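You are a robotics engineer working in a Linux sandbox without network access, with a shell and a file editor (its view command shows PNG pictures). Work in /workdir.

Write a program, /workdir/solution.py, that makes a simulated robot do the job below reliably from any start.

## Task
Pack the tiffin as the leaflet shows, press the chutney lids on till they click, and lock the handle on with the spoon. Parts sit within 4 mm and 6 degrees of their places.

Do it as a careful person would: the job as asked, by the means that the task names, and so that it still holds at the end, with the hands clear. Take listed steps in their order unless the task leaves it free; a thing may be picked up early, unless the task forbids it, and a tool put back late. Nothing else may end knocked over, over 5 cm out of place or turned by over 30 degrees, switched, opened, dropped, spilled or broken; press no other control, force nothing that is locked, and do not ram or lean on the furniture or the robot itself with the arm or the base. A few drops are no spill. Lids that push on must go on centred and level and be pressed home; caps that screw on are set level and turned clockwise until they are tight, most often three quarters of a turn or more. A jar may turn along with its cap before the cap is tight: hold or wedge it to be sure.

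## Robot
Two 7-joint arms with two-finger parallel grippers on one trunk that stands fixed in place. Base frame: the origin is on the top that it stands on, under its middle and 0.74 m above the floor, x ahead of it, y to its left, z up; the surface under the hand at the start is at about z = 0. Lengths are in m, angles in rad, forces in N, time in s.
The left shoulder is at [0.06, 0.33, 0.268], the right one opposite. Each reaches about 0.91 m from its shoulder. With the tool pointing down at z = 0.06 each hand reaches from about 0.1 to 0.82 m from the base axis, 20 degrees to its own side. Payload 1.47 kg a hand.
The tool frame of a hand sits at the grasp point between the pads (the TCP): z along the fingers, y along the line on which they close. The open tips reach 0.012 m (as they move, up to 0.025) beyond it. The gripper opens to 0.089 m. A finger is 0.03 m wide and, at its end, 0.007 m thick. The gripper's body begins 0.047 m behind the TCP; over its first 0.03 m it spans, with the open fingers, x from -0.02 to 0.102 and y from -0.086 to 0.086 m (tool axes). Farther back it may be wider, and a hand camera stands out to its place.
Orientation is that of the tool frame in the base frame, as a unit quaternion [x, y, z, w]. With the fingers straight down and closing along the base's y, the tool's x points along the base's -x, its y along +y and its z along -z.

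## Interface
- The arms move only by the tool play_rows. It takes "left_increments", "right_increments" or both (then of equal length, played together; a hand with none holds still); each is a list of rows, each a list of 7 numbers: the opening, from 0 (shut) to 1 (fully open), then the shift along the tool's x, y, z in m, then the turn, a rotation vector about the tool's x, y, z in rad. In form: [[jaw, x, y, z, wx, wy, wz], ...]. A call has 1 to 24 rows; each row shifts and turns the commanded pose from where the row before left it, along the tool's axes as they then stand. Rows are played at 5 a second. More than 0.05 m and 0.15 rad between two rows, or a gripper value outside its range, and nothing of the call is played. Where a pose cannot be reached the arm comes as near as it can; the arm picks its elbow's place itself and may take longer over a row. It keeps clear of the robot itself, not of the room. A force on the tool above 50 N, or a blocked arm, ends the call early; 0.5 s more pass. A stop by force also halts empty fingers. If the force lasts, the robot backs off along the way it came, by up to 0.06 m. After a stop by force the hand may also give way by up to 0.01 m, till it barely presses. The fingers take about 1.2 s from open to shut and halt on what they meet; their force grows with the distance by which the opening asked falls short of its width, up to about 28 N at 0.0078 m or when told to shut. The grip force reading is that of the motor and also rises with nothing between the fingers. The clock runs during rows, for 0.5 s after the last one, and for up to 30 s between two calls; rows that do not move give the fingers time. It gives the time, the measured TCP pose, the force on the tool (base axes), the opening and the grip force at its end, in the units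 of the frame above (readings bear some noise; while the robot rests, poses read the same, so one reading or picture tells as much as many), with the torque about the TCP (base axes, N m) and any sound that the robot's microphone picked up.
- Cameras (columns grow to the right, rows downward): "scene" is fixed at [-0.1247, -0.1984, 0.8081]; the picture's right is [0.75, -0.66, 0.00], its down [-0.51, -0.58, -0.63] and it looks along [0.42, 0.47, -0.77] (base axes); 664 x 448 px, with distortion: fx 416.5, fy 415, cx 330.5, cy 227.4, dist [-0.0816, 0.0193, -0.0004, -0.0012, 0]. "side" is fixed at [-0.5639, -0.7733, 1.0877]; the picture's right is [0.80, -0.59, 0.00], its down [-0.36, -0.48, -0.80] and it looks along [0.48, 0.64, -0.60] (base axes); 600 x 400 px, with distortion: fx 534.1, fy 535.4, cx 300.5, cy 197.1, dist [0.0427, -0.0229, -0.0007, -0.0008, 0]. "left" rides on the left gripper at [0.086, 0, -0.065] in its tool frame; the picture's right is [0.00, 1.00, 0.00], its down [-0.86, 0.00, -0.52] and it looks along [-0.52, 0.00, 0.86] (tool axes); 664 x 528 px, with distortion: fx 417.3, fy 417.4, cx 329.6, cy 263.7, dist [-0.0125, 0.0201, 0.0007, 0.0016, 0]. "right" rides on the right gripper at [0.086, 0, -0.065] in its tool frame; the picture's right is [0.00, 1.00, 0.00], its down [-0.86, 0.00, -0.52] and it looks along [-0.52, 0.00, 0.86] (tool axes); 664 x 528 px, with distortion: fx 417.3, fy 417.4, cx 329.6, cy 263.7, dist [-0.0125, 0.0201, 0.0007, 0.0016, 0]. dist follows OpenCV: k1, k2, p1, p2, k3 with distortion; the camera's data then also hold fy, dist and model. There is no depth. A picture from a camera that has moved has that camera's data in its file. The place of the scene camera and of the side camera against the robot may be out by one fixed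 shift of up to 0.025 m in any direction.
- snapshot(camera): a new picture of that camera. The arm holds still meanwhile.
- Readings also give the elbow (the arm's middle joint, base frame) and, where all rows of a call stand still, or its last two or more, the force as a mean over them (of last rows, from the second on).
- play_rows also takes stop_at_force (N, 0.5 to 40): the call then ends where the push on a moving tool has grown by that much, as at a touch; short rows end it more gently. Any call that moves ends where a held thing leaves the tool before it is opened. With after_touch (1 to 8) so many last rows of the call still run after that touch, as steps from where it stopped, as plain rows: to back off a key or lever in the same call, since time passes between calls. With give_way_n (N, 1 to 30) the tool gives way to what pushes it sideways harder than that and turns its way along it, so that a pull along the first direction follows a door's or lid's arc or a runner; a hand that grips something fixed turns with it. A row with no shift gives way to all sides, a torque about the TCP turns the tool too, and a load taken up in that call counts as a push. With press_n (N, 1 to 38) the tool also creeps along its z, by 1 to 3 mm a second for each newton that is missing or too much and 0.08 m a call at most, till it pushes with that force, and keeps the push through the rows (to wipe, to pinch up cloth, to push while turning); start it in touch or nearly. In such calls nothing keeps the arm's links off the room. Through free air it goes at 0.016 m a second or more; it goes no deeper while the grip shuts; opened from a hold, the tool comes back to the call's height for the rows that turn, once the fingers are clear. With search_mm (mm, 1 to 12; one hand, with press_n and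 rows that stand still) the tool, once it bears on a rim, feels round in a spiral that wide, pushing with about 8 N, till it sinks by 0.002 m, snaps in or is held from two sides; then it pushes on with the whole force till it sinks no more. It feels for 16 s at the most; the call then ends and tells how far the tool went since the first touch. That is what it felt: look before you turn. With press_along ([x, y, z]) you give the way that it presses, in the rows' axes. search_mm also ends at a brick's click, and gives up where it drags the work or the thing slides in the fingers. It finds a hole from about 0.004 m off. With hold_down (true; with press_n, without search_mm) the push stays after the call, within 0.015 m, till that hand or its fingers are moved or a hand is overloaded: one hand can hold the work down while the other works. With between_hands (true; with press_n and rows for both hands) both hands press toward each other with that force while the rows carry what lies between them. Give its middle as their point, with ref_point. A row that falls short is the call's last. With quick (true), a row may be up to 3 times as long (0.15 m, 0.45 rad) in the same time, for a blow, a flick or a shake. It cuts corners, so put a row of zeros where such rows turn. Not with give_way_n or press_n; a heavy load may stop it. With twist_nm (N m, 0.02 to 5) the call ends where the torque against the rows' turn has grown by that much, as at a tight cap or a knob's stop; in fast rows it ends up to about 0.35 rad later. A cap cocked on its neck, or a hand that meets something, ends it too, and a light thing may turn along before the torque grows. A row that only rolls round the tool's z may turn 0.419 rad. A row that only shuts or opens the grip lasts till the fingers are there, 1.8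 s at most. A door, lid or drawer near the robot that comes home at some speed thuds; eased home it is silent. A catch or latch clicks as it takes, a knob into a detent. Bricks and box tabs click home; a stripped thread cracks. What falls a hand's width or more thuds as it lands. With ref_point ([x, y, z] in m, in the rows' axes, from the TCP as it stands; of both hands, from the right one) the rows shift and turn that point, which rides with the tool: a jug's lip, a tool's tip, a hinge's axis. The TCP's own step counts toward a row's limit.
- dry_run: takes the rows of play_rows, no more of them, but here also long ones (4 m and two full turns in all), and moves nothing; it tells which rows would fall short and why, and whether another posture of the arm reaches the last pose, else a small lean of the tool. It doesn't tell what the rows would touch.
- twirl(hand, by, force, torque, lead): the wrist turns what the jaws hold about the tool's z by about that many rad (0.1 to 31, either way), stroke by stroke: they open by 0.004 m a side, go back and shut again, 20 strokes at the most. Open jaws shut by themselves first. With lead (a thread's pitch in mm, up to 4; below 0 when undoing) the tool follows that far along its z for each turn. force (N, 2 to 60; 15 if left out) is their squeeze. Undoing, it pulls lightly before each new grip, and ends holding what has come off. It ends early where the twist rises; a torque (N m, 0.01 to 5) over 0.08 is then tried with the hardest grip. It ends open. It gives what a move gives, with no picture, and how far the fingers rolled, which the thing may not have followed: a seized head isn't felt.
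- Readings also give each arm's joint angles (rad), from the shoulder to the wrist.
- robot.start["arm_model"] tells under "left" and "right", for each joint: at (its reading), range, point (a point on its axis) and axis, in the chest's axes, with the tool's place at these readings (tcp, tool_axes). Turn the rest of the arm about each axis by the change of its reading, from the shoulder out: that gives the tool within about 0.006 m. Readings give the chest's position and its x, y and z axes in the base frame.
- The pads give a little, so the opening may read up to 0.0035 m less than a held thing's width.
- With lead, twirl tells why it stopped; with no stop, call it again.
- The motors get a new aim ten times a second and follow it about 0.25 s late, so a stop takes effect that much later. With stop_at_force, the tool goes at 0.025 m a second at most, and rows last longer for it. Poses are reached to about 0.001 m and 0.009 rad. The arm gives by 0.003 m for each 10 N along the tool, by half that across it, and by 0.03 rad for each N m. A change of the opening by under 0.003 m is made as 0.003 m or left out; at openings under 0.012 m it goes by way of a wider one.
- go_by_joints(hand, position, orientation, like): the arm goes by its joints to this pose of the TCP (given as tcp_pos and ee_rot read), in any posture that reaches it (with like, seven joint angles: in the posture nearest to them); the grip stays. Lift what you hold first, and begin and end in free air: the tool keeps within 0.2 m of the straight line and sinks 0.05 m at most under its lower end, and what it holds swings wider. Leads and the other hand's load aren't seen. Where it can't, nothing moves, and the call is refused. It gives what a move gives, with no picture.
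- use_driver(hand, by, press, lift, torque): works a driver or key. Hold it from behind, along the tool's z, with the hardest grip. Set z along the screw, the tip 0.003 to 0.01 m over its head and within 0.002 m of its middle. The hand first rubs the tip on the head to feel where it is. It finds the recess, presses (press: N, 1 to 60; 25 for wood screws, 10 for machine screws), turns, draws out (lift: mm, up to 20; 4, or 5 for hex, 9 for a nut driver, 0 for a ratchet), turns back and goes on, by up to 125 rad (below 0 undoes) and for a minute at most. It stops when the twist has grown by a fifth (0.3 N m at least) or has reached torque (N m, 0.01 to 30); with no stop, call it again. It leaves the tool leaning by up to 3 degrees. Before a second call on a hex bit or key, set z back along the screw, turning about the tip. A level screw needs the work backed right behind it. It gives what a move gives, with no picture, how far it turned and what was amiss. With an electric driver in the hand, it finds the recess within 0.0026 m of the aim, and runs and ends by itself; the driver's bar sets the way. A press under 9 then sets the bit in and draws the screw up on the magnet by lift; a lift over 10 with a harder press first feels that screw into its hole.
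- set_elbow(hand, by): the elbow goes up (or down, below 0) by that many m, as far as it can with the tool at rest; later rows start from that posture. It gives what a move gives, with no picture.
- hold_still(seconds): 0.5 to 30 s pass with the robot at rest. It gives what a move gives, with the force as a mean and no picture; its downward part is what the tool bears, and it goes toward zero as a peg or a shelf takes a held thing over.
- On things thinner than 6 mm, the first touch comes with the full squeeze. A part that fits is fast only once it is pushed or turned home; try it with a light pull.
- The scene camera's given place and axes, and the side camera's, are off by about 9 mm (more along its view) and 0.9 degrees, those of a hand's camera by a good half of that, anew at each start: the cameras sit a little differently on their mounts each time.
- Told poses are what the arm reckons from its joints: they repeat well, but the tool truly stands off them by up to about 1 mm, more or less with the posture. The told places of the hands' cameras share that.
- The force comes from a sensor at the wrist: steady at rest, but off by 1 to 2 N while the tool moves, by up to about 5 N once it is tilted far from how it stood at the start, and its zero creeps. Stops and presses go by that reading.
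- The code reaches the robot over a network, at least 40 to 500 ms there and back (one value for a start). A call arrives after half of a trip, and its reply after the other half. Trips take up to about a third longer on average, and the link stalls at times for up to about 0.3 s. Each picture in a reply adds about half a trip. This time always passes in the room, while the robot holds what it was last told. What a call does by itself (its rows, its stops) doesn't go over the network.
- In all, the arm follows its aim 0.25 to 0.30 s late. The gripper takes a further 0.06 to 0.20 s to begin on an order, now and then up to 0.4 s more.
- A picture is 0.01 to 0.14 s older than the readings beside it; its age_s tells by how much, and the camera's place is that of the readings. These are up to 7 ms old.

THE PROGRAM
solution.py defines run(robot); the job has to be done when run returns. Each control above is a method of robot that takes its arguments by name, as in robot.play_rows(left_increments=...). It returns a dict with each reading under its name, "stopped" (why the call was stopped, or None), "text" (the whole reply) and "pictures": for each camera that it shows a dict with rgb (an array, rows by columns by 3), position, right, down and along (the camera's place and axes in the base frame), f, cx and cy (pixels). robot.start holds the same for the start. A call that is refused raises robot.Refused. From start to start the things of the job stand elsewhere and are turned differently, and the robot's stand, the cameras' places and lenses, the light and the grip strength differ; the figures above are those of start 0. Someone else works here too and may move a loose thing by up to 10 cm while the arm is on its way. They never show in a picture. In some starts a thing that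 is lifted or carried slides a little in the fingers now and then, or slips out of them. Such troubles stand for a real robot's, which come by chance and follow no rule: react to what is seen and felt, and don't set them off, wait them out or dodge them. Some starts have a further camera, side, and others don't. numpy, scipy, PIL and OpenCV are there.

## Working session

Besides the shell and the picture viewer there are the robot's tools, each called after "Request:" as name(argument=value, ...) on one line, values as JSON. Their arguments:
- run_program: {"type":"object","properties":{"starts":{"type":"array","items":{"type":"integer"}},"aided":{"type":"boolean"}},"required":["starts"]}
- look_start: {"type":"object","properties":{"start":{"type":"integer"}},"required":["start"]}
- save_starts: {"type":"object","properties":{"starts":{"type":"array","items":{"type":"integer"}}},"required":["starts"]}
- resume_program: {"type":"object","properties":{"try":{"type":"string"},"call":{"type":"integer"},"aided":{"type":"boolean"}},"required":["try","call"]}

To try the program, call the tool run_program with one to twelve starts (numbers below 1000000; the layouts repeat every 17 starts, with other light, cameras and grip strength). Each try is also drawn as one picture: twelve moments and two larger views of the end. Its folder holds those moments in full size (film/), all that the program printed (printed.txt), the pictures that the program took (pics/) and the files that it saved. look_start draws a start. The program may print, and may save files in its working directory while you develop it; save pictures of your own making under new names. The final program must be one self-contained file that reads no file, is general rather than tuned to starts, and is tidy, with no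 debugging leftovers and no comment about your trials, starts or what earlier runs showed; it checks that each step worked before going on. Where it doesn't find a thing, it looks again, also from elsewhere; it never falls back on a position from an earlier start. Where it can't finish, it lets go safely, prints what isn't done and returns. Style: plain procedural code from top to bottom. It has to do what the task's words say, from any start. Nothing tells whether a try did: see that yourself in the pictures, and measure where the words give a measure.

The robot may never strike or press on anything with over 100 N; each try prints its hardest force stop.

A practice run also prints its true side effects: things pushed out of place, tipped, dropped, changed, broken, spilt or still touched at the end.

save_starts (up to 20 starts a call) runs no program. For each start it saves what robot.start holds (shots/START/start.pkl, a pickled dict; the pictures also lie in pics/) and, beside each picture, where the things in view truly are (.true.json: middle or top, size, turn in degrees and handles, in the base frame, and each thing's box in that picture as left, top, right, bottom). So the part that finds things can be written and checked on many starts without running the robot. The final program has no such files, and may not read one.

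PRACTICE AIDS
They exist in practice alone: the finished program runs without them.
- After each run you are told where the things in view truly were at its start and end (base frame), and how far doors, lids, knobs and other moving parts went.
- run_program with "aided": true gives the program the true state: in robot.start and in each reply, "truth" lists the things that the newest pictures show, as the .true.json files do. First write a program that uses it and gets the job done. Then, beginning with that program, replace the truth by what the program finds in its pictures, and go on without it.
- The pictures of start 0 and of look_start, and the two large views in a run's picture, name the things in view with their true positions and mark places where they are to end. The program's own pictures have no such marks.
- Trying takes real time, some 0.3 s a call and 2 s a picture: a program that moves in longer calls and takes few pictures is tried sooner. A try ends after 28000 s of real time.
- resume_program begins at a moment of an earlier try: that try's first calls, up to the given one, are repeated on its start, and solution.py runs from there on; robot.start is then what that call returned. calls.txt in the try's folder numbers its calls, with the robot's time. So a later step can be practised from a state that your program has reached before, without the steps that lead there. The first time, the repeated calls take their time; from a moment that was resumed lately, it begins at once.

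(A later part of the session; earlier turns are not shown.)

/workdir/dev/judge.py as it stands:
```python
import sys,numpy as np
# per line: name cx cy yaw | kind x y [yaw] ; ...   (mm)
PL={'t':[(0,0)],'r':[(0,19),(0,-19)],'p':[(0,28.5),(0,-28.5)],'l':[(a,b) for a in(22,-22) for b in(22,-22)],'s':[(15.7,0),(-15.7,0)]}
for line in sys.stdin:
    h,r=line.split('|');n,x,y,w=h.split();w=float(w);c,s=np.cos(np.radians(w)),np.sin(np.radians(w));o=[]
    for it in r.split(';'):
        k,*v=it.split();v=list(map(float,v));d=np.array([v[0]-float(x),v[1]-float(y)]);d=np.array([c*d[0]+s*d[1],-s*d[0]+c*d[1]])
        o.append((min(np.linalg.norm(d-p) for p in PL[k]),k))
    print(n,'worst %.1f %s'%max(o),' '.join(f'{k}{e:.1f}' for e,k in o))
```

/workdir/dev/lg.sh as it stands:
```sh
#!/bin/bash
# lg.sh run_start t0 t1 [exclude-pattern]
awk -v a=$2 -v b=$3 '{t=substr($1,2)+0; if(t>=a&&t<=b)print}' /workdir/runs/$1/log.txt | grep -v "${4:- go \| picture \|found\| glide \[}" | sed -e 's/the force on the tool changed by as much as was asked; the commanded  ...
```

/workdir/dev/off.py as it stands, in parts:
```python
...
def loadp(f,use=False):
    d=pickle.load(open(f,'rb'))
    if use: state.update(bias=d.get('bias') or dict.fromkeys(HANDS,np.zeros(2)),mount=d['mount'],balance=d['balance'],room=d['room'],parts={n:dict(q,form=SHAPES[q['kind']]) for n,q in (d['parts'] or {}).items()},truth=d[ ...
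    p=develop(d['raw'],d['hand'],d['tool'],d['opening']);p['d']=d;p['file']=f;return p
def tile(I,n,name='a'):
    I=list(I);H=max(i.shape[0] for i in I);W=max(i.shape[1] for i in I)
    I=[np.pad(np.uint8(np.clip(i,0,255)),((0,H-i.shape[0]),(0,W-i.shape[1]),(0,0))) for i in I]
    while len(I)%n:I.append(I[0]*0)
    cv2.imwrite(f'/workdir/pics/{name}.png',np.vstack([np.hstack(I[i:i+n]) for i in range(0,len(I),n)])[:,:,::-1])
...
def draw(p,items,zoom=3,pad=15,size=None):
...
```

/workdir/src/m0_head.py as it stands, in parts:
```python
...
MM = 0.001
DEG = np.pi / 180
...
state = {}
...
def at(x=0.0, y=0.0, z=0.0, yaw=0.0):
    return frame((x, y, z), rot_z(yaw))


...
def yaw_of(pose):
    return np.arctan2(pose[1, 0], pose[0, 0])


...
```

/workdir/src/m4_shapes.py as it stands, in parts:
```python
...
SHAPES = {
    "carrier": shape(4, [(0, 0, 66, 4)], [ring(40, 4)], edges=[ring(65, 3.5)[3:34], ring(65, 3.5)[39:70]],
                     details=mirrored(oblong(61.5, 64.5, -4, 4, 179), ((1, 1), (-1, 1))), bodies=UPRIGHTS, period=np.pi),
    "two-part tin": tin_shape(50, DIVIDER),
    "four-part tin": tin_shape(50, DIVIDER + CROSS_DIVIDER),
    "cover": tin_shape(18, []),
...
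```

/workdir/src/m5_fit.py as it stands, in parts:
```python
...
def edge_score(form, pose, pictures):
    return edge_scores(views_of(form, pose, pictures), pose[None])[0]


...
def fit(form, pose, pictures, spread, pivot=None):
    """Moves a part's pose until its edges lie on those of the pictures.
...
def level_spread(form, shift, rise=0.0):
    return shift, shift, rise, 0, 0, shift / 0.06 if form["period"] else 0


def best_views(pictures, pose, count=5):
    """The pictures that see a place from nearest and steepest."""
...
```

Request:
run_program(starts=[81,82,83,84,85,86,87,88])

```text
start 81: the program ran to its end; ended at 1246 s after 581 calls; force stops 0; side effects: none; picture: runs/064_start81/film.png
truly, at the start (base frame, m): tiffin carrier middle [0.245, 0.172, 0.09], turned -171.0 degrees; two-part tiffin tin middle [0.233, 0.338, 0.025], turned -99.0 degrees; two-part tiffin tin middle [0.173, 0.522, 0.025], turned -96.0 degrees; four-part tiffin tin middle [0.422, 0.466, 0.025], turned -2.0 degrees; shallow tiffin cover middle [0.406, 0.292, 0.009], turned -98.0 degrees; carrying handle middle [0.414, 0.109, 0.025], turned 0.0 degrees; locking spoon middle [0.4, -0.085, 0.019], turned -102.0 degrees; cheela roll middle [0.249, 0.017, 0.015], turned -2.0 degrees; cheela roll middle [0.249, -0.043, 0.015], turned 3.0 degrees; laddu middle [0.218, -0.102, 0.019], turned 90.0 degrees; laddu middle [0.218, -0.164, 0.019], turned 160.0 degrees; laddu middle [0.28, -0.102, 0.019], turned -130.0 degrees; laddu middle [0.28, -0.164, 0.019], turned -60.0 degrees; mint chutney pot middle [0.578, -0.104, 0.014], turned 123.0 degrees; tomato chutney pot middle [0.135, -0.03, 0.014], turned -73.0 degrees; chutney pot lid middle [0.388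, -0.241, 0.005], turned 69.0 degrees
truly, at the end (base frame, m): tiffin carrier middle [0.246, 0.176, 0.09], turned -171.0 degrees; two-part tiffin tin middle [0.245, 0.175, 0.029], turned -171.0 degrees; two-part tiffin tin middle [0.246, 0.175, 0.073], turned -171.0 degrees; four-part tiffin tin middle [0.422, 0.466, 0.025], turned -2.0 degrees; shallow tiffin cover middle [0.406, 0.292, 0.009], turned -98.0 degrees; carrying handle middle [0.414, 0.109, 0.025], turned 0.0 degrees; locking spoon middle [0.4, -0.085, 0.019], turned -102.0 degrees; cheela roll middle [0.243, 0.194, 0.021], turned 9.0 degrees; cheela roll middle [0.249, 0.156, 0.021], turned 10.0 degrees; laddu middle [0.218, -0.102, 0.019], turned 90.0 degrees; laddu middle [0.218, -0.164, 0.019], turned 160.0 degrees; laddu middle [0.28, -0.102, 0.019], turned -130.0 degrees; laddu middle [0.28, -0.164, 0.019], turned -60.0 degrees; mint chutney pot middle [0.571, -0.08, 0.02], turned 44.0 degrees; tomato chutney pot middle [0.25, 0.148, 0.068], turned 15.0 degrees; chutney pot lid middle [0.388, -0.241, 0.005], turned 69.0 degrees
Not in place: green pot, red lid, green lid, upper tin, first laddu, second laddu, third laddu, fourth laddu, cover, handle, spoon
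{'FAILED': 1, 'search': 53, 'left the tool': 1, 'thud': 1, 'lowered': 5, ' plan ': 11}

start 82: the program ran to its end; ended at 2316 s after 1151 calls; force stops 0; side effects: none; picture: runs/064_start82/film.png
truly, at the start (base frame, m): tiffin carrier middle [0.174, 0.013, 0.09], turned -94.0 degrees; two-part tiffin tin middle [0.275, 0.213, 0.025], turned -123.0 degrees; two-part tiffin tin middle [0.262, 0.415, 0.025], turned 47.0 degrees; four-part tiffin tin middle [0.443, 0.289, 0.025], turned -93.0 degrees; shallow tiffin cover middle [0.461, 0.093, 0.009], turned -94.0 degrees; carrying handle middle [0.464, -0.041, 0.025], turned 0.0 degrees; locking spoon middle [0.503, -0.212, 0.019], turned -83.0 degrees; cheela roll middle [0.282, -0.135, 0.015], turned 2.0 degrees; cheela roll middle [0.286, -0.194, 0.015], turned 7.0 degrees; laddu middle [0.259, -0.255, 0.019], turned 94.0 degrees; laddu middle [0.263, -0.317, 0.019], turned 164.0 degrees; laddu middle [0.321, -0.251, 0.019], turned -126.0 degrees; laddu middle [0.325, -0.313, 0.019], turned -56.0 degrees; mint chutney pot middle [0.293, -0.002, 0.014], turned 115.0 degrees; tomato chutney pot middle [0.417, -0.187, 0.014], turned 112.0 degrees; chutney pot lid middle [0.582, -0.353, 0.005], turned -109.0 degrees
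truly, at the end (base frame, m): tiffin carrier middle [0.174, 0.013, 0.09], turned -93.0 degrees; two-part tiffin tin middle [0.175, 0.013, 0.029], turned -93.0 degrees; two-part tiffin tin middle [0.174, 0.013, 0.073], turned 87.0 degrees; four-part tiffin tin middle [0.174, 0.013, 0.117], turned -93.0 degrees; shallow tiffin cover middle [0.174, 0.013, 0.145], turned 88.0 degrees; carrying handle middle [0.175, 0.012, 0.178], turned 88.0 degrees; locking spoon middle [0.174, -0.003, 0.161], turned -92.0 degrees; cheela roll middle [0.195, 0.014, 0.021], turned -93.0 degrees; cheela roll middle [0.153, 0.014, 0.021], turned 87.0 degrees; laddu middle [0.15, -0.009, 0.112], turned 127.0 degrees; laddu middle [0.197, 0.035, 0.112], turned 88.0 degrees; laddu middle [0.152, 0.036, 0.112], turned 143.0 degrees; laddu middle [0.196, -0.009, 0.112], turned 100.0 degrees; mint chutney pot middle [0.146, 0.014, 0.068], turned 98.0 degrees; tomato chutney pot middle [0.203, 0.009, 0.068], turned 143.0 degrees; chutney pot lid middle [0.146, 0.014, 0.08], turned 99.0 degrees
The tiffin is packed and locked.
{'search': 5, 'lowered': 19, ' plan ': 30}

start 83: the program ran to its end; ended at 2785 s after 1438 calls; force stops 0; side effects: none; picture: runs/064_start83/film.png
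truly, at the start (base frame, m): tiffin carrier middle [0.242, 0.298, 0.09], turned 115.0 degrees; two-part tiffin tin middle [0.169, 0.485, 0.025], turned -78.0 degrees; two-part tiffin tin middle [0.183, 0.676, 0.025], turned 37.0 degrees; four-part tiffin tin middle [0.497, 0.624, 0.025], turned -104.0 degrees; shallow tiffin cover middle [0.457, 0.405, 0.009], turned -88.0 degrees; carrying handle middle [0.46, 0.263, 0.025], turned -2.0 degrees; locking spoon middle [0.498, 0.085, 0.019], turned -84.0 degrees; cheela roll middle [0.205, 0.14, 0.015], turned 0.0 degrees; cheela roll middle [0.207, 0.08, 0.015], turned 5.0 degrees; laddu middle [0.177, 0.02, 0.019], turned 92.0 degrees; laddu middle [0.179, -0.042, 0.019], turned 162.0 degrees; laddu middle [0.239, 0.022, 0.019], turned -128.0 degrees; laddu middle [0.241, -0.04, 0.019], turned -58.0 degrees; mint chutney pot middle [0.349, 0.03, 0.014], turned 36.0 degrees; tomato chutney pot middle [0.631, 0.055, 0.014], turned -64.0 degrees; chutney pot lid middle [0.552, -0.004, 0.005], turned -5.0 degrees
truly, at the end (base frame, m): tiffin carrier middle [0.233, 0.293, 0.09], turned 113.0 degrees; two-part tiffin tin middle [0.233, 0.293, 0.073], turned -67.0 degrees; two-part tiffin tin middle [0.233, 0.293, 0.029], turned 113.0 degrees; four-part tiffin tin middle [0.232, 0.294, 0.117], turned 113.0 degrees; shallow tiffin cover middle [0.231, 0.293, 0.145], turned 113.0 degrees; carrying handle middle [0.233, 0.292, 0.178], turned 113.0 degrees; locking spoon middle [0.239, 0.278, 0.161], turned -67.0 degrees; cheela roll middle [0.251, 0.301, 0.021], turned 113.0 degrees; cheela roll middle [0.214, 0.283, 0.021], turned -68.0 degrees; laddu middle [0.207, 0.305, 0.112], turned 16.0 degrees; laddu middle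 [0.245, 0.322, 0.112], turned -106.0 degrees; laddu middle [0.262, 0.28, 0.112], turned -34.0 degrees; laddu middle [0.22, 0.264, 0.112], turned 83.0 degrees; mint chutney pot middle [0.206, 0.283, 0.068], turned -2.0 degrees; tomato chutney pot middle [0.258, 0.304, 0.068], turned 106.0 degrees; chutney pot lid middle [0.206, 0.283, 0.08], turned 29.0 degrees
The tiffin is packed and locked.
{'refused': 2, 'search': 5, 'left the tool': 2, 'fall short': 6, 'lowered': 15, ' plan ': 44}

start 84: the program ran to its end; ended at 2401 s after 1240 calls; force stops 0; side effects: none; picture: runs/064_start84/film.png
truly, at the start (base frame, m): tiffin carrier middle [0.162, 0.006, 0.09], turned -75.0 degrees; two-part tiffin tin middle [0.309, 0.188, 0.025], turned -88.0 degrees; two-part tiffin tin middle [0.334, 0.352, 0.025], turned -2.0 degrees; four-part tiffin tin middle [0.503, 0.341, 0.025], turned -180.0 degrees; shallow tiffin cover middle [0.462, 0.089, 0.009], turned -88.0 degrees; carrying handle middle [0.464, -0.041, 0.025], turned 0.0 degrees; locking spoon middle [0.512, -0.225, 0.019], turned -88.0 degrees; cheela roll middle [0.309, -0.143, 0.015], turned -4.0 degrees; cheela roll middle [0.307, -0.203, 0.015], turned 1.0 degrees; laddu middle [0.274, -0.261, 0.019], turned 88.0 degrees; laddu middle [0.272, -0.323, 0.019], turned 158.0 degrees; laddu middle [0.336, -0.263, 0.019], turned -132.0 degrees; laddu middle [0.334, -0.325, 0.019], turned -62.0 degrees; mint chutney pot middle [0.61, -0.278, 0.014], turned -16.0 degrees; tomato chutney pot middle [0.165, -0.187, 0.014], turned 86.0 degrees; chutney pot lid middle [0.434, -0.174, 0.005], turned -143.0 degrees
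truly, at the end (base frame, m): tiffin carrier middle [0.162, 0.006, 0.09], turned -76.0 degrees; two-part tiffin tin middle [0.162, 0.007, 0.073], turned -76.0 degrees; two-part tiffin tin middle [0.162, 0.007, 0.029], turned 104.0 degrees; four-part tiffin tin middle [0.162, 0.006, 0.117], turned -76.0 degrees; shallow tiffin cover middle [0.162, 0.006, 0.145], turned 103.0 degrees; carrying handle middle [0.161, 0.007, 0.178], turned 104.0 degrees; locking spoon middle [0.166, -0.008, 0.161], turned -76.0 degrees; cheela roll middle [0.142, 0.002, 0.021], turned -77.0 degrees; cheela roll middle [0.181, 0.013, 0.021], turned -75.0 degrees; laddu middle [0.178, 0.033, 0.112], turned -34.0 degrees; laddu middle [0.146, -0.023, 0.112], turned -144.0 degrees; laddu middle [0.19, -0.01, 0.112], turned -34.0 degrees; laddu middle [0.134, 0.023, 0.112], turned -133.0 degrees; mint chutney pot middle [0.134, 0.0, 0.068], turned 133.0 degrees; chutney pot lid middle [0.134, 0.0, 0.08], turned 66.0 degrees; chutney pot lid middle [0.19, 0.013, 0.08], turned -64.0 degrees
The tiffin is packed and locked.
{'left the tool': 1, 'lowered': 18, ' plan ': 34}

start 85: the program ran to its end; ended at 420 s after 222 calls; force stops 0; side effects: none; picture: runs/064_start85/film.png
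truly, at the start (base frame, m): tiffin carrier middle [0.254, 0.364, 0.09], turned -90.0 degrees; two-part tiffin tin middle [0.098, 0.518, 0.025], turned 175.0 degrees; two-part tiffin tin middle [0.176, 0.673, 0.025], turned -169.0 degrees; four-part tiffin tin middle [0.386, 0.739, 0.025], turned 137.0 degrees; shallow tiffin cover middle [0.396, 0.47, 0.009], turned -89.0 degrees; carrying handle middle [0.411, 0.322, 0.025], turned -2.0 degrees; locking spoon middle [0.45, 0.132, 0.019], turned -87.0 degrees; cheela roll middle [0.236, 0.238, 0.015], turned -4.0 degrees; cheela roll middle [0.233, 0.179, 0.015], turned 1.0 degrees; laddu middle [0.2, 0.121, 0.019], turned 88.0 degrees; laddu middle [0.197, 0.059, 0.019], turned 158.0 degrees; laddu middle [0.262, 0.118, 0.019], turned -132.0 degrees; laddu middle [0.259, 0.056, 0.019], turned -62.0 degrees; mint chutney pot middle [0.125, -0.072, 0.014], turned -137.0 degrees; tomato chutney pot middle [0.381, 0.171, 0.014], turned 24.0 degrees; chutney pot lid middle [0.628, 0.04, 0.005], turned 91.0 degrees
truly, at the end (base frame, m): tiffin carrier middle [0.254, 0.363, 0.09], turned -91.0 degrees; two-part tiffin tin middle [0.253, 0.363, 0.029], turned 110.0 degrees; two-part tiffin tin middle [0.176, 0.673, 0.025], turned -169.0 degrees; four-part tiffin tin middle [0.386, 0.739, 0.025], turned 137.0 degrees; shallow tiffin cover middle [0.396, 0.47, 0.009], turned -89.0 degrees; carrying handle middle [0.411, 0.322, 0.025], turned -2.0 degrees; locking spoon middle [0.45, 0.132, 0.019], turned -87.0 degrees; cheela roll middle [0.236, 0.238, 0.015], turned -4.0 degrees; cheela roll middle [0.233, 0.179, 0.015], turned 1.0 degrees; laddu middle [0.2, 0.121, 0.019], turned 88.0 degrees; laddu middle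 [0.197, 0.059, 0.019], turned 158.0 degrees; laddu middle [0.262, 0.118, 0.019], turned -132.0 degrees; laddu middle [0.259, 0.056, 0.019], turned -62.0 degrees; mint chutney pot middle [0.125, -0.072, 0.014], turned -137.0 degrees; tomato chutney pot middle [0.381, 0.171, 0.014], turned 24.0 degrees; chutney pot lid middle [0.628, 0.04, 0.005], turned 91.0 degrees
Not in place: lower tin, first roll, second roll, middle tin, red pot, green pot, red lid, green lid, upper tin, first laddu, second laddu, third laddu, fourth laddu, cover, handle, spoon
{'search': 15, 'lowered': 3, ' plan ': 2}

start 86: the program ran to its end; ended at 2130 s after 1092 calls; force stops 0; side effects: none; picture: runs/064_start86/film.png
truly, at the start (base frame, m): tiffin carrier middle [0.249, 0.307, 0.09], turned -83.0 degrees; two-part tiffin tin middle [0.197, 0.485, 0.025], turned 16.0 degrees; two-part tiffin tin middle [0.236, 0.679, 0.025], turned -130.0 degrees; four-part tiffin tin middle [0.459, 0.606, 0.025], turned -98.0 degrees; shallow tiffin cover middle [0.435, 0.398, 0.009], turned -108.0 degrees; carrying handle middle [0.441, 0.237, 0.025], turned 4.0 degrees; locking spoon middle [0.433, 0.0, 0.019], turned -89.0 degrees; cheela roll middle [0.236, 0.155, 0.015], turned -23.0 degrees; cheela roll middle [0.215, 0.098, 0.015], turned -18.0 degrees; laddu middle [0.165, 0.054, 0.019], turned 69.0 degrees; laddu middle [0.143, -0.004, 0.019], turned 139.0 degrees; laddu middle [0.223, 0.032, 0.019], turned -151.0 degrees; laddu middle [0.201, -0.026, 0.019], turned -81.0 degrees; mint chutney pot middle [0.555, 0.045, 0.014], turned -1.0 degrees; tomato chutney pot middle [0.495, -0.065, 0.014], turned 173.0 degrees; chutney pot lid middle [0.36, -0.053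, 0.005], turned -92.0 degrees
truly, at the end (base frame, m): tiffin carrier middle [0.304, 0.348, 0.09], turned -83.0 degrees; two-part tiffin tin middle [0.304, 0.348, 0.029], turned -83.0 degrees; two-part tiffin tin middle [0.304, 0.348, 0.073], turned -82.0 degrees; four-part tiffin tin middle [0.303, 0.348, 0.117], turned 97.0 degrees; shallow tiffin cover middle [0.303, 0.348, 0.145], turned -83.0 degrees; carrying handle middle [0.304, 0.348, 0.178], turned -82.0 degrees; locking spoon middle [0.306, 0.331, 0.161], turned -83.0 degrees; cheela roll middle [0.324, 0.35, 0.021], turned -82.0 degrees; cheela roll middle [0.285, 0.345, 0.021], turned 97.0 degrees; laddu middle [0.283, 0.325, 0.112], turned 177.0 degrees; laddu middle [0.322, 0.372, 0.112], turned 98.0 degrees; laddu middle [0.328, 0.329, 0.112], turned -57.0 degrees; laddu middle [0.279, 0.367, 0.112], turned -140.0 degrees; mint chutney pot middle [0.274, 0.344, 0.068], turned 111.0 degrees; tomato chutney pot middle [0.33, 0.353, 0.068], turned -149.0 degrees; chutney pot lid middle [0.274, 0.344, 0.08], turned -114.0 degrees
The tiffin is packed and locked.
{'FAILED': 1, 'search': 10, 'left the tool': 1, 'lowered': 21, ' plan ': 22}

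start 87: the program ran to its end; ended at 1408 s after 612 calls; force stops 0; side effects: none; picture: runs/064_start87/film.png
truly, at the start (base frame, m): tiffin carrier middle [0.257, 0.213, 0.09], turned 25.0 degrees; two-part tiffin tin middle [0.208, 0.401, 0.025], turned 80.0 degrees; two-part tiffin tin middle [0.222, 0.595, 0.025], turned 169.0 degrees; four-part tiffin tin middle [0.463, 0.556, 0.025], turned 17.0 degrees; shallow tiffin cover middle [0.449, 0.304, 0.009], turned -70.0 degrees; carrying handle middle [0.464, 0.159, 0.025], turned 0.0 degrees; locking spoon middle [0.446, -0.107, 0.019], turned -83.0 degrees; cheela roll middle [0.284, 0.056, 0.015], turned -2.0 degrees; cheela roll middle [0.284, -0.004, 0.015], turned 3.0 degrees; laddu middle [0.253, -0.063, 0.019], turned 90.0 degrees; laddu middle [0.253, -0.125, 0.019], turned 160.0 degrees; laddu middle [0.315, -0.063, 0.019], turned -130.0 degrees; laddu middle [0.315, -0.125, 0.019], turned -60.0 degrees; mint chutney pot middle [0.076, 0.159, 0.014], turned -172.0 degrees; tomato chutney pot middle [0.585, -0.073, 0.014], turned 130.0 degrees; chutney pot lid middle [0.618, -0.163, 0.005], turned 76.0 degrees
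truly, at the end (base frame, m): tiffin carrier middle [0.257, 0.215, 0.09], turned 25.0 degrees; two-part tiffin tin middle [0.256, 0.215, 0.029], turned 25.0 degrees; two-part tiffin tin middle [0.256, 0.215, 0.073], turned -155.0 degrees; four-part tiffin tin middle [0.463, 0.556, 0.025], turned 17.0 degrees; shallow tiffin cover middle [0.449, 0.304, 0.009], turned -70.0 degrees; carrying handle middle [0.464, 0.159, 0.025], turned 0.0 degrees; locking spoon middle [0.446, -0.107, 0.019], turned -83.0 degrees; cheela roll middle [0.266, 0.195, 0.021], turned 25.0 degrees; cheela roll middle [0.248, 0.233, 0.021], turned -155.0 degrees; laddu middle [0.253, -0.063, 0.019], turned 90.0 degrees; laddu middle [0.253, -0.125, 0.019], turned 160.0 degrees; laddu middle [0.315, -0.063, 0.019], turned -130.0 degrees; laddu middle [0.315, -0.125, 0.019], turned -60.0 degrees; mint chutney pot middle [0.269, 0.187, 0.068], turned -43.0 degrees; tomato chutney pot middle [0.244, 0.24, 0.068], turned 125.0 degrees; chutney pot lid middle [0.722, -0.039, 0.005], turned -144.0 degrees
Not in place: green lid, upper tin, first laddu, second laddu, third laddu, fourth laddu, cover, handle, spoon
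{'FAILED': 1, 'search': 5, 'left the tool': 1, 'thud': 1, 'lowered': 9, ' plan ': 17}

start 88: the program ran to its end; ended at 2309 s after 1071 calls; force stops 0; side effects: none; picture: runs/064_start88/film.png
truly, at the start (base frame, m): tiffin carrier middle [0.295, 0.005, 0.09], turned -87.0 degrees; two-part tiffin tin middle [0.228, 0.185, 0.025], turned 71.0 degrees; two-part tiffin tin middle [0.217, 0.373, 0.025], turned 118.0 degrees; four-part tiffin tin middle [0.5, 0.365, 0.025], turned -94.0 degrees; shallow tiffin cover middle [0.436, 0.17, 0.009], turned -79.0 degrees; carrying handle middle [0.459, -0.034, 0.025], turned 2.0 degrees; locking spoon middle [0.489, -0.243, 0.019], turned -89.0 degrees; cheela roll middle [0.322, -0.167, 0.015], turned -1.0 degrees; cheela roll middle [0.323, -0.227, 0.015], turned 4.0 degrees; laddu middle [0.293, -0.287, 0.019], turned 91.0 degrees; laddu middle [0.293, -0.349, 0.019], turned 161.0 degrees; laddu middle [0.355, -0.286, 0.019], turned -129.0 degrees; laddu middle [0.355, -0.348, 0.019], turned -59.0 degrees; mint chutney pot middle [0.436, -0.15, 0.014], turned 88.0 degrees; tomato chutney pot middle [0.085, -0.205, 0.014], turned -88.0 degrees; chutney pot lid middle [0.582, -0.243, 0.005], turned -152.0 degrees
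truly, at the end (base frame, m): tiffin carrier middle [0.289, 0.005, 0.09], turned -86.0 degrees; two-part tiffin tin middle [0.289, 0.005, 0.029], turned 94.0 degrees; two-part tiffin tin middle [0.289, 0.005, 0.073], turned 94.0 degrees; four-part tiffin tin middle [0.289, 0.005, 0.117], turned 94.0 degrees; shallow tiffin cover middle [0.289, 0.005, 0.145], turned -85.0 degrees; carrying handle middle [0.288, 0.005, 0.178], turned -86.0 degrees; locking spoon middle [0.29, -0.012, 0.161], turned -86.0 degrees; cheela roll middle [0.27, 0.003, 0.021], turned 95.0 degrees; cheela roll middle [0.309, 0.006, 0.021], turned 94.0 degrees; laddu middle [0.267, -0.017, 0.112], turned 159.0 degrees; laddu middle [0.31, 0.03, 0.112], turned 95.0 degrees; laddu middle [0.266, 0.025, 0.112], turned 128.0 degrees; laddu middle [0.313, -0.015, 0.112], turned 112.0 degrees; mint chutney pot middle [0.261, 0.002, 0.068], turned -54.0 degrees; chutney pot lid middle [0.261, 0.002, 0.08], turned 123.0 degrees; chutney pot lid middle [0.317, 0.007, 0.08], turned 173.0 degrees
The tiffin is packed and locked.
{'lowered': 15, ' plan ': 26}
```

```bash
cd /workdir; python3 dev/judge.py <<'E'
82 174 13 -93|s 174 -3;r 195 14;r 153 14;l 150 -9;l 197 35;l 152 36;l 196 -9;p 146 14;p 203 9
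83 233 293 113|t 231 293;s 239 278;r 251 301;r 214 283;l 207 305;l 245 322;l 262 280;l 220 264;p 206 283;p 258 304
84 162 6 -76|s 166 -8;r 142 2;r 181 13;l 178 33;l 146 -23;l 190 -10;l 134 23;p 134 0;p 190 13
86 304 348 -83|s 306 331;r 324 350;r 285 345;l 283 325;l 322 372;l 328 329;l 279 367;p 274 344;p 330 353
88 289 5 -86|s 290 -12;r 270 3;r 309 6;l 267 -17;l 310 30;l 266 25;l 313 -15;p 261 2;p 317 7
E
echo 85; dev/lg.sh 064_start85 200 430 ' go \|route\| glide \[\|glide stop\|picture.*search' | cut -c1-170 | tail -48
```

```text
82 worst 2.8 r s0.9 r2.8 r2.0 l1.5 l1.2 l1.2 l1.6 p0.7 p2.6
83 worst 3.0 r t2.0 s0.6 r0.8 r3.0 l2.9 l0.4 l1.4 l1.4 p1.4 p1.2
84 worst 2.5 r s1.3 r1.7 r2.5 l0.3 l2.3 l1.3 l1.7 p1.0 p0.4
86 worst 2.8 p s1.4 r1.2 r0.7 l2.4 l1.3 l0.5 l0.5 p1.8 p2.8
88 worst 2.2 l s1.3 r0.7 r1.1 l2.2 l1.6 l0.6 l0.7 p1.1 p0.4
85
[209.5] picture 30 left inspect
[214.8] picture 31 left inspect
[214.8] track carrier 0.48 moved [ 0.2 -1.3 -1.3 0. -0. 37.8] true None inspect
[214.8] plan lower tin 1.0 left [-1.3908 -0.8243 -0. 2.6595 -0. 1.3064 -1.4755] [-0.2065 -0.7982 -0. 2.6465 -0. 1.2932 -1.4296] False
[229.6] picture 32 left pick lower tin
[229.6] track lower tin 0.89 moved [-0.7 0.6 0. 0. -0. -3.6] true None pick lower tin
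[234.4] pick miss [ 0.2 0.4 -0.7]
[237.6] grip 0.0 0.0045 26.5 [ 0.3 -0.2 -0.2]
[239.5] picture 33 left pick lower tin
[245.1] REBASE [-0.1 -0.4 -2.1]
[252.9] picture 34 left hold lower tin
[252.9] hold lower tin 0.73 0.73 slid [ 0.3 -0.1 0.4 3.8 1.5 -0.5] true None 0.0045
[252.9] track carrier 0.63 moved [ 0.3 0.4 0. -0. -0. 4.8] true None hold lower tin
[261.1] said play_rows stopped in row 22 (left hand): FORCE
[261.1] lowered lower tin [0. 0.] 167.8 at [0. 0.] lead [-0. 0.1 0.1] [ 0.2 -0.1 0.5] [-0.03, 0.08, 0.0]
[262.2] picture 35 left hold lower tin
[262.2] hold lower tin 0.69 0.69 slid [ 0.3 -0. -0.1 -2.5 1.8 0.3] true None 0.0045
[268.9] said play_rows stopped in row 9 (left hand): FORCE
[268.9] lowered lower tin [0.8 0. ] 168.2 at [ 0. -0.1] lead [-0.3 -0.1 0. ] [-0.1 -0.5 -0.2] [0.06, 0.0, -0.01]
[270.0] picture 36 left hold lower tin
[270.0] hold lower tin 0.68 0.69 slid [ 0.4 -0.1 0.3 -1.3 4.3 -0.5] true None 0.0045
[284.9] REBASE [0.3 0.4 2.1]
[312.3] REBASE [-1.2 -0.5 1.7]
[327.4] said play_rows stopped in row 21 (left hand): FORCE
[327.4] lowered lower tin [-0.6 0.5] -0.5 at [-0.2 0.2] lead [ 0.1 -0.4 0.4] [ 0.8 -0.4 -0.3] [0.09, 0.1, 0.0]
[328.4] picture 37 left hold lower tin
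[328.4] hold lower tin 0.72 0.72 slid [ 0.5 -0. 0. 1.3 5. 0.3] true None 0.0045
[342.2] picture 38 left inspect
[347.5] picture 39 left inspect
[347.5] track carrier 0.32 moved [ 0.8 -0.1 -0.5 -0. -0. 10.9] true None inspect
[363.7] ! search lower tin 0 0.84 [0.2535 0.3608 0.0018] 0 None
[368.2] picture 44 left inspect
[373.4] picture 45 left inspect
[373.4] track carrier 0.33 moved [ -0.4 0.5 -0.5 0. -0. -41.9] true None inspect
[390.0] ! search lower tin 0 0.81 [0.2535 0.3608 0.0017] 0 None
[394.5] picture 50 left inspect
[399.7] picture 51 left inspect
[399.7] track carrier 0.32 moved [-0.6 0.8 -0.9 -0. -0. 8. ] true None inspect
[416.1] ! search lower tin 0 0.84 [0.2535 0.3609 0.0017] 0 None
```

```bash
cd /workdir; echo 81; dev/lg.sh 064_start81 800 1300 ' go \|route\|picture\| glide \[\|glide stop\|inspect' | cut -c1-170 | tail -16; echo 87;  dev/lg.sh 064_start87 900 1500 ' go \|route\|picture\| glide \[\|glide stop\|inspect\|press' | cut -c1-170 | tail -18; grep -a " room " runs/064_start8[17]/log.txt
```

```text
81
[808.5] ! red pot l seen [ 0. -0.7] true None
[808.5] plan green pot 3.5 right [-0.1239 0.3997 0.559 1.5859 -0. 1.2377 1.4488] [ 1.4318 0.4961 -0.2063 1.3501 0. 1.4899 -0.4882] False
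[829.5] plan green pot 3.2 right [-0.1239 0.3997 0.559 1.5859 -0. 1.2377 1.4488] [ 1.431 0.4972 -0.2047 1.3482 0. 1.4909 -0.485 ] False
[849.5] track green pot 0.77 moved [ 0. 0.1 0. 0. -0. 0. ] true None pick green pot
[855.3] pick miss [-0.8 0.4 0.4]
[858.8] grip 0.0345 0.0389 8.4 [-0.1 0.2 0.3]
[866.3] said play_rows heard: thud
[866.3] said play_rows stopped in row 21 (right hand): the held thing left the tool; the commanded pose is now the measured one
[874.7] hold green pot 0.12 0.18 slid [-0.7 -0.1 -4.4 1.6 20.3 -0.1] true None 0.0343
[878.6] hold green pot 0.1 0.22 slid [ 0.2 -0.1 5.1 -0.9 75.3 -0.1] true None 0.0343
[881.5] ! FAILED green pot None
[917.1] search green pot 0 0.49 [ 0.5621 -0.0693 0.0202] 89 None
[1031.2] search green pot 1 0.37 [ 0.562 -0.0695 0.0188] 89 None
[1077.9] search green pot 2 0.47 [ 0.562 -0.0693 0.0199] 89 None
[1192.0] search green pot 3 0.24 [ 0.3081 -0.4853 0.0308] 104 None
[1227.0] search green pot 4 0.22 [ 0.3104 -0.4956 0.0278] 180 None
87
[1246.6] bear [0. 0. 1.5]
[1248.1] drag [-0.4 1.5] [-0.4 -1.2 3.6]
[1249.6] drag [-0.1 -0. ] [ 0.4 -1. 3.4]
[1251.2] drag [ 0.1 -0.1] [ 0.2 -0.5 3.2]
[1252.8] drag [ 0.2 -0.1] [ 0.1 -1. 3.5]
[1274.0] ! red lid r seen [-0.4 -0.3] true None
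[1274.0] plan green lid 1.6 right [ 0.285 0.3947 -0. 1.5529 0. 1.1939 -2.333 ] [1.1888 0.3106 0. 1.6737 0. 1.1573 2.3203] False
[1296.4] track green lid 0.72 moved [ 0.6 0. -0. 0. 0. -0. ] true None pick green lid
[1302.5] pick miss [0.2 0. 0.8]
[1306.1] grip 0.038 0.0451 26.5 [-0.5 -0.2 -0.2]
[1317.3] said play_rows heard: thud
[1317.3] said play_rows stopped in row 7 (right hand): the held thing left the tool; the commanded pose is now the measured one
[1326.3] hold green lid -0.03 0.05 slid [ 0.8 -0. 10.6 -0.4 -5. -0.1] true None 0.0385
[1330.8] hold green lid -0.08 -0.03 slid [ 0.4 -0.1 3.9 -0. 13.1 -0.1] true None 0.0385
[1334.1] ! FAILED green lid None
[1370.1] ! search green lid 0 0.73 [ 0.7225 -0.0401 0.0105] 180 None
[1370.1] ! green lid r seen [ 0.2 -1.6] true None
[1370.1] plan green lid inf None None None False
runs/064_start81/log.txt:[45.5]  room [np.float64(0.6960000000000001), np.float64(0.6680000000000014), [(np.float64(0.5), np.float64(-0.904), np.float64(-0.4079999999999996)), (np.float64(0.5), np.float64(-0.047999999999999265), np.float64(0.3920000000000011))]]
runs/064_start87/log.txt:[49.5]  room [np.float64(0.74672), np.float64(0.7200000000000014), [(np.float64(0.552), np.float64(-0.904), np.float64(-0.35599999999999954)), (np.float64(0.552), np.float64(7.806255641895632e-16), np.float64(0.42800000000000116))]]
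```

```bash
cd /workdir; python3 - <<'E'
import glob,re,collections
C=collections.Counter()
for f in sorted(glob.glob('runs/0[3-6]*/log.txt')):
    if f[5:8] in('055','059'):continue
    name=None;tg=0;L=open(f,errors='ignore').read().splitlines()
    if not any(' room ' in l for l in L[:80]):continue
    C['runs']+=1
    for i,l in enumerate(L):
        if not l.startswith('['):continue
        t=float(l[1:l.index(']')])
        m=re.search(r'picture \d+ \w+ pick (.*)',l)
        if m:name=m.group(1)
        if ' grip ' in l:tg=t;g=l.split('grip')[1].split('[')[0]
        if ('left the tool' in l and 'said' in l and '0.027 ' not in g and '0.026' not in g[:7]) or 'SLID' in l:print(f[5:16],name,round(t-tg,1),g.split()[-1],'OUT' if 'left the' in l else 'slid '+re.sub(' +',' ',L[i-1].split('slid')[-1].split('true')[0]))
print(C)
E
```

```text
039_start24 first roll 12.0 3.0 OUT
039_start27 second laddu 15.0 3.8 OUT
050_start46 third laddu 1.3 3.8 OUT
050_start46 third laddu 2.3 3.3 OUT
054_start52 second laddu 1.6 3.7 OUT
054_start53 red pot 9.6 10.0 OUT
054_start55 lower tin 3.5 26.3 OUT
054_start55 fourth laddu 2.3 5.5 OUT
054_start55 fourth laddu 1.6 3.9 OUT
054_start55 cover 7.3 26.5 OUT
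056_start58 first laddu 1.8 4.3 OUT
057_start63 third laddu 1.5 3.0 OUT
057_start64 fourth laddu 1.7 3.2 OUTTraceback (most recent call last):
  File "<stdin>", line 14, in <module>
IndexError: list index out of range
```

```bash
cd /workdir; grep -a "found\|mount" runs/064_start85/log.txt | grep -a "carrier\|mount" | cut -c1-150; cat > dev/t_85.py <<'E'
exec(open('/workdir/dev/off.py').read())
I=[]
loadp('runs/064_start85/p032.pkl',True);c=state['parts']['carrier']['pose'];print(c[:3,3],yaw_of(c)/DEG)
for n in (30,31,34):
    p=loadp(f'runs/064_start85/p{n:03d}.pkl');I.append(draw(p,[('carrier',c)],size=520,pad=60))
tile(I,3)
E
python3 dev/t_85.py
```

```text
[89.3]  mount left [-2.79 -1.3   3.94 -3.74  0.06 -4.99] 15 78 1170 1.344545780955042
[168.6]  mount right [-1.38  0.89  4.13 -6.15 -5.25 -3.19] 15 98 1452 0.9330822915156507
[168.6]   found carrier 0.52 [ 0.2553  0.363  -0.0002] 107.8
[ 0.2542  0.3624 -0.0015] -70.07694817664549
```

View /workdir/pics/a.png

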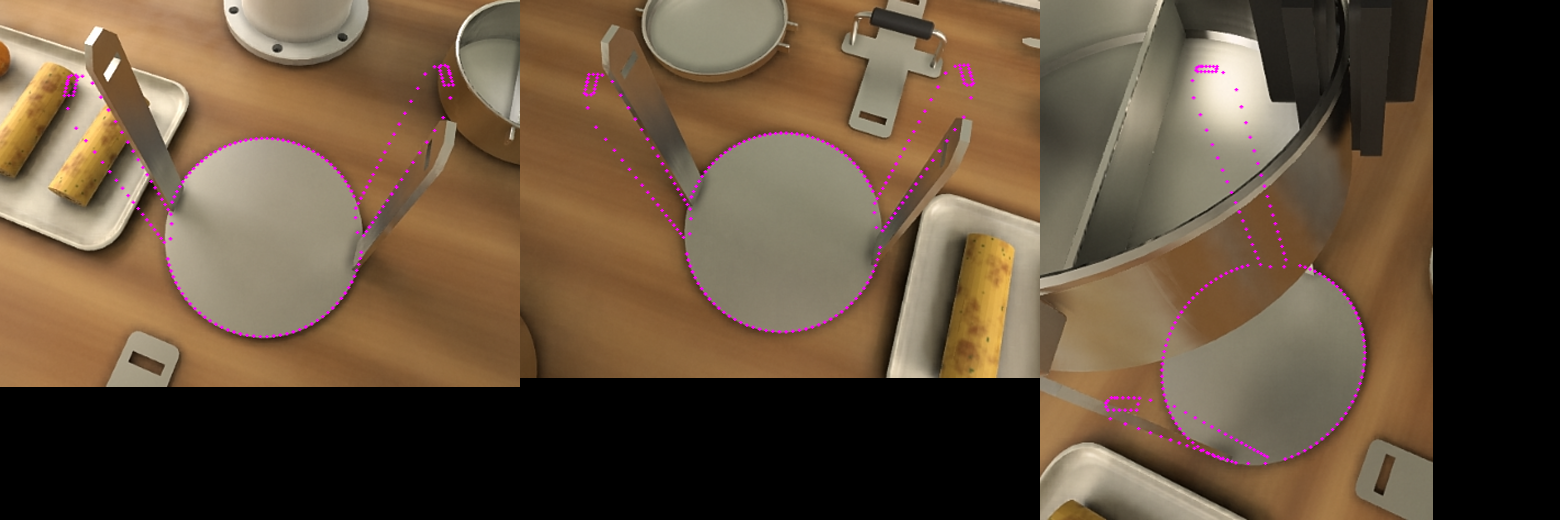

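```bash
cd /workdir; for f in runs/06[34]*/log.txt; do echo $f $(grep -a "mount" $f | awk '{printf "%s %.2f  ", $(NF-1),$NF}') $(grep -a "found carrier" $f | awk '{print $4}') $(grep -a -m1 "track carrier" $f | awk '{print $4}'); done; cat > dev/t_85.py <<'E'
exec(open('/workdir/dev/off.py').read())
loadp('runs/064_start85/p030.pkl',True);c=state['parts']['carrier']['pose'];form=SHAPES['carrier']
A=[loadp(f'runs/064_start85/p{n:03d}.pkl') for n in range(30)];near=best_views(A,c)
print([p['file'][-7:] for p in near])
for y in range(84,114,3):
    q=fit(form,at(*c[:3,3],y*DEG),near,level_spread(form,1.5*MM,.3*MM))
    print(y,[round(float(edge_score(form,at(*c[:3,3],y*DEG),[p])),2) for p in near],q[:3,3],round(yaw_of(q)/DEG,1),round(edge_score(form,q,near),2))
tile([draw(p,[('carrier',at(.254,.364,0,np.pi/2))],size=400,pad=30) for p in near],5)
E
python3 dev/t_85.py
```

```text
runs/063_start77/log.txt 2316 0.94 1624 0.83 0.83 0.78
runs/063_start78/log.txt 2812 0.55 2124 1.00 0.78 0.77
runs/063_start79/log.txt 2394 0.49 1169 2.49 0.81 0.01
runs/063_start80/log.txt 1825 1.05 1798 1.06 0.82 0.76
runs/064_start81/log.txt 2453 0.68 1977 1.10 0.79 0.78
runs/064_start82/log.txt 2579 0.62 1237 1.98 0.83 0.83
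runs/064_start83/log.txt 1686 0.66 1581 1.16 0.81 0.78
runs/064_start84/log.txt 2157 2.21 1247 1.58 0.78 0.74
runs/064_start85/log.txt 1170 1.34 1452 0.93 0.52 0.48
runs/064_start86/log.txt 1944 1.78 1534 1.04 0.77 0.02
runs/064_start87/log.txt 1316 3.11 2056 0.87 0.71 0.68
runs/064_start88/log.txt 2312 1.13 1420 2.07 0.79 0.75
['027.pkl', '018.pkl', '004.pkl', '017.pkl', '001.pkl']
84 [0.48, 0.21, 0.58, 0.47, 0.39] [ 0.2556  0.3631 -0.0007] 90.2 0.64
87 [0.56, 0.41, 0.63, 0.49, 0.39] [ 0.2556  0.3631 -0.0007] 90.2 0.64
90 [0.62, 0.3, 0.64, 0.65, 0.77] [ 0.2556  0.3631 -0.0007] 90.2 0.64
93 [0.51, 0.18, 0.55, 0.56, 0.42] [ 0.2556  0.3631 -0.0007] 90.2 0.64
96 [0.53, 0.16, 0.67, 0.49, 0.37] [ 0.2556  0.3631 -0.0007] 90.2 0.64
99 [0.59, 0.18, 0.72, 0.48, 0.41] [ 0.2555  0.3627 -0.0004] 98.9 0.46
102 [0.62, 0.2, 0.67, 0.43, 0.4] [ 0.2555  0.3626 -0.0005] 102.0 0.45
105 [0.63, 0.21, 0.69, 0.44, 0.43] [ 0.2553  0.363  -0.0003] 107.7 0.52
108 [0.66, 0.27, 0.69, 0.47, 0.57] [ 0.2554  0.363  -0.0003] 107.8 0.52
111 [0.61, 0.2, 0.62, 0.44, 0.39] [ 0.2554  0.363  -0.0003] 107.8 0.52
```

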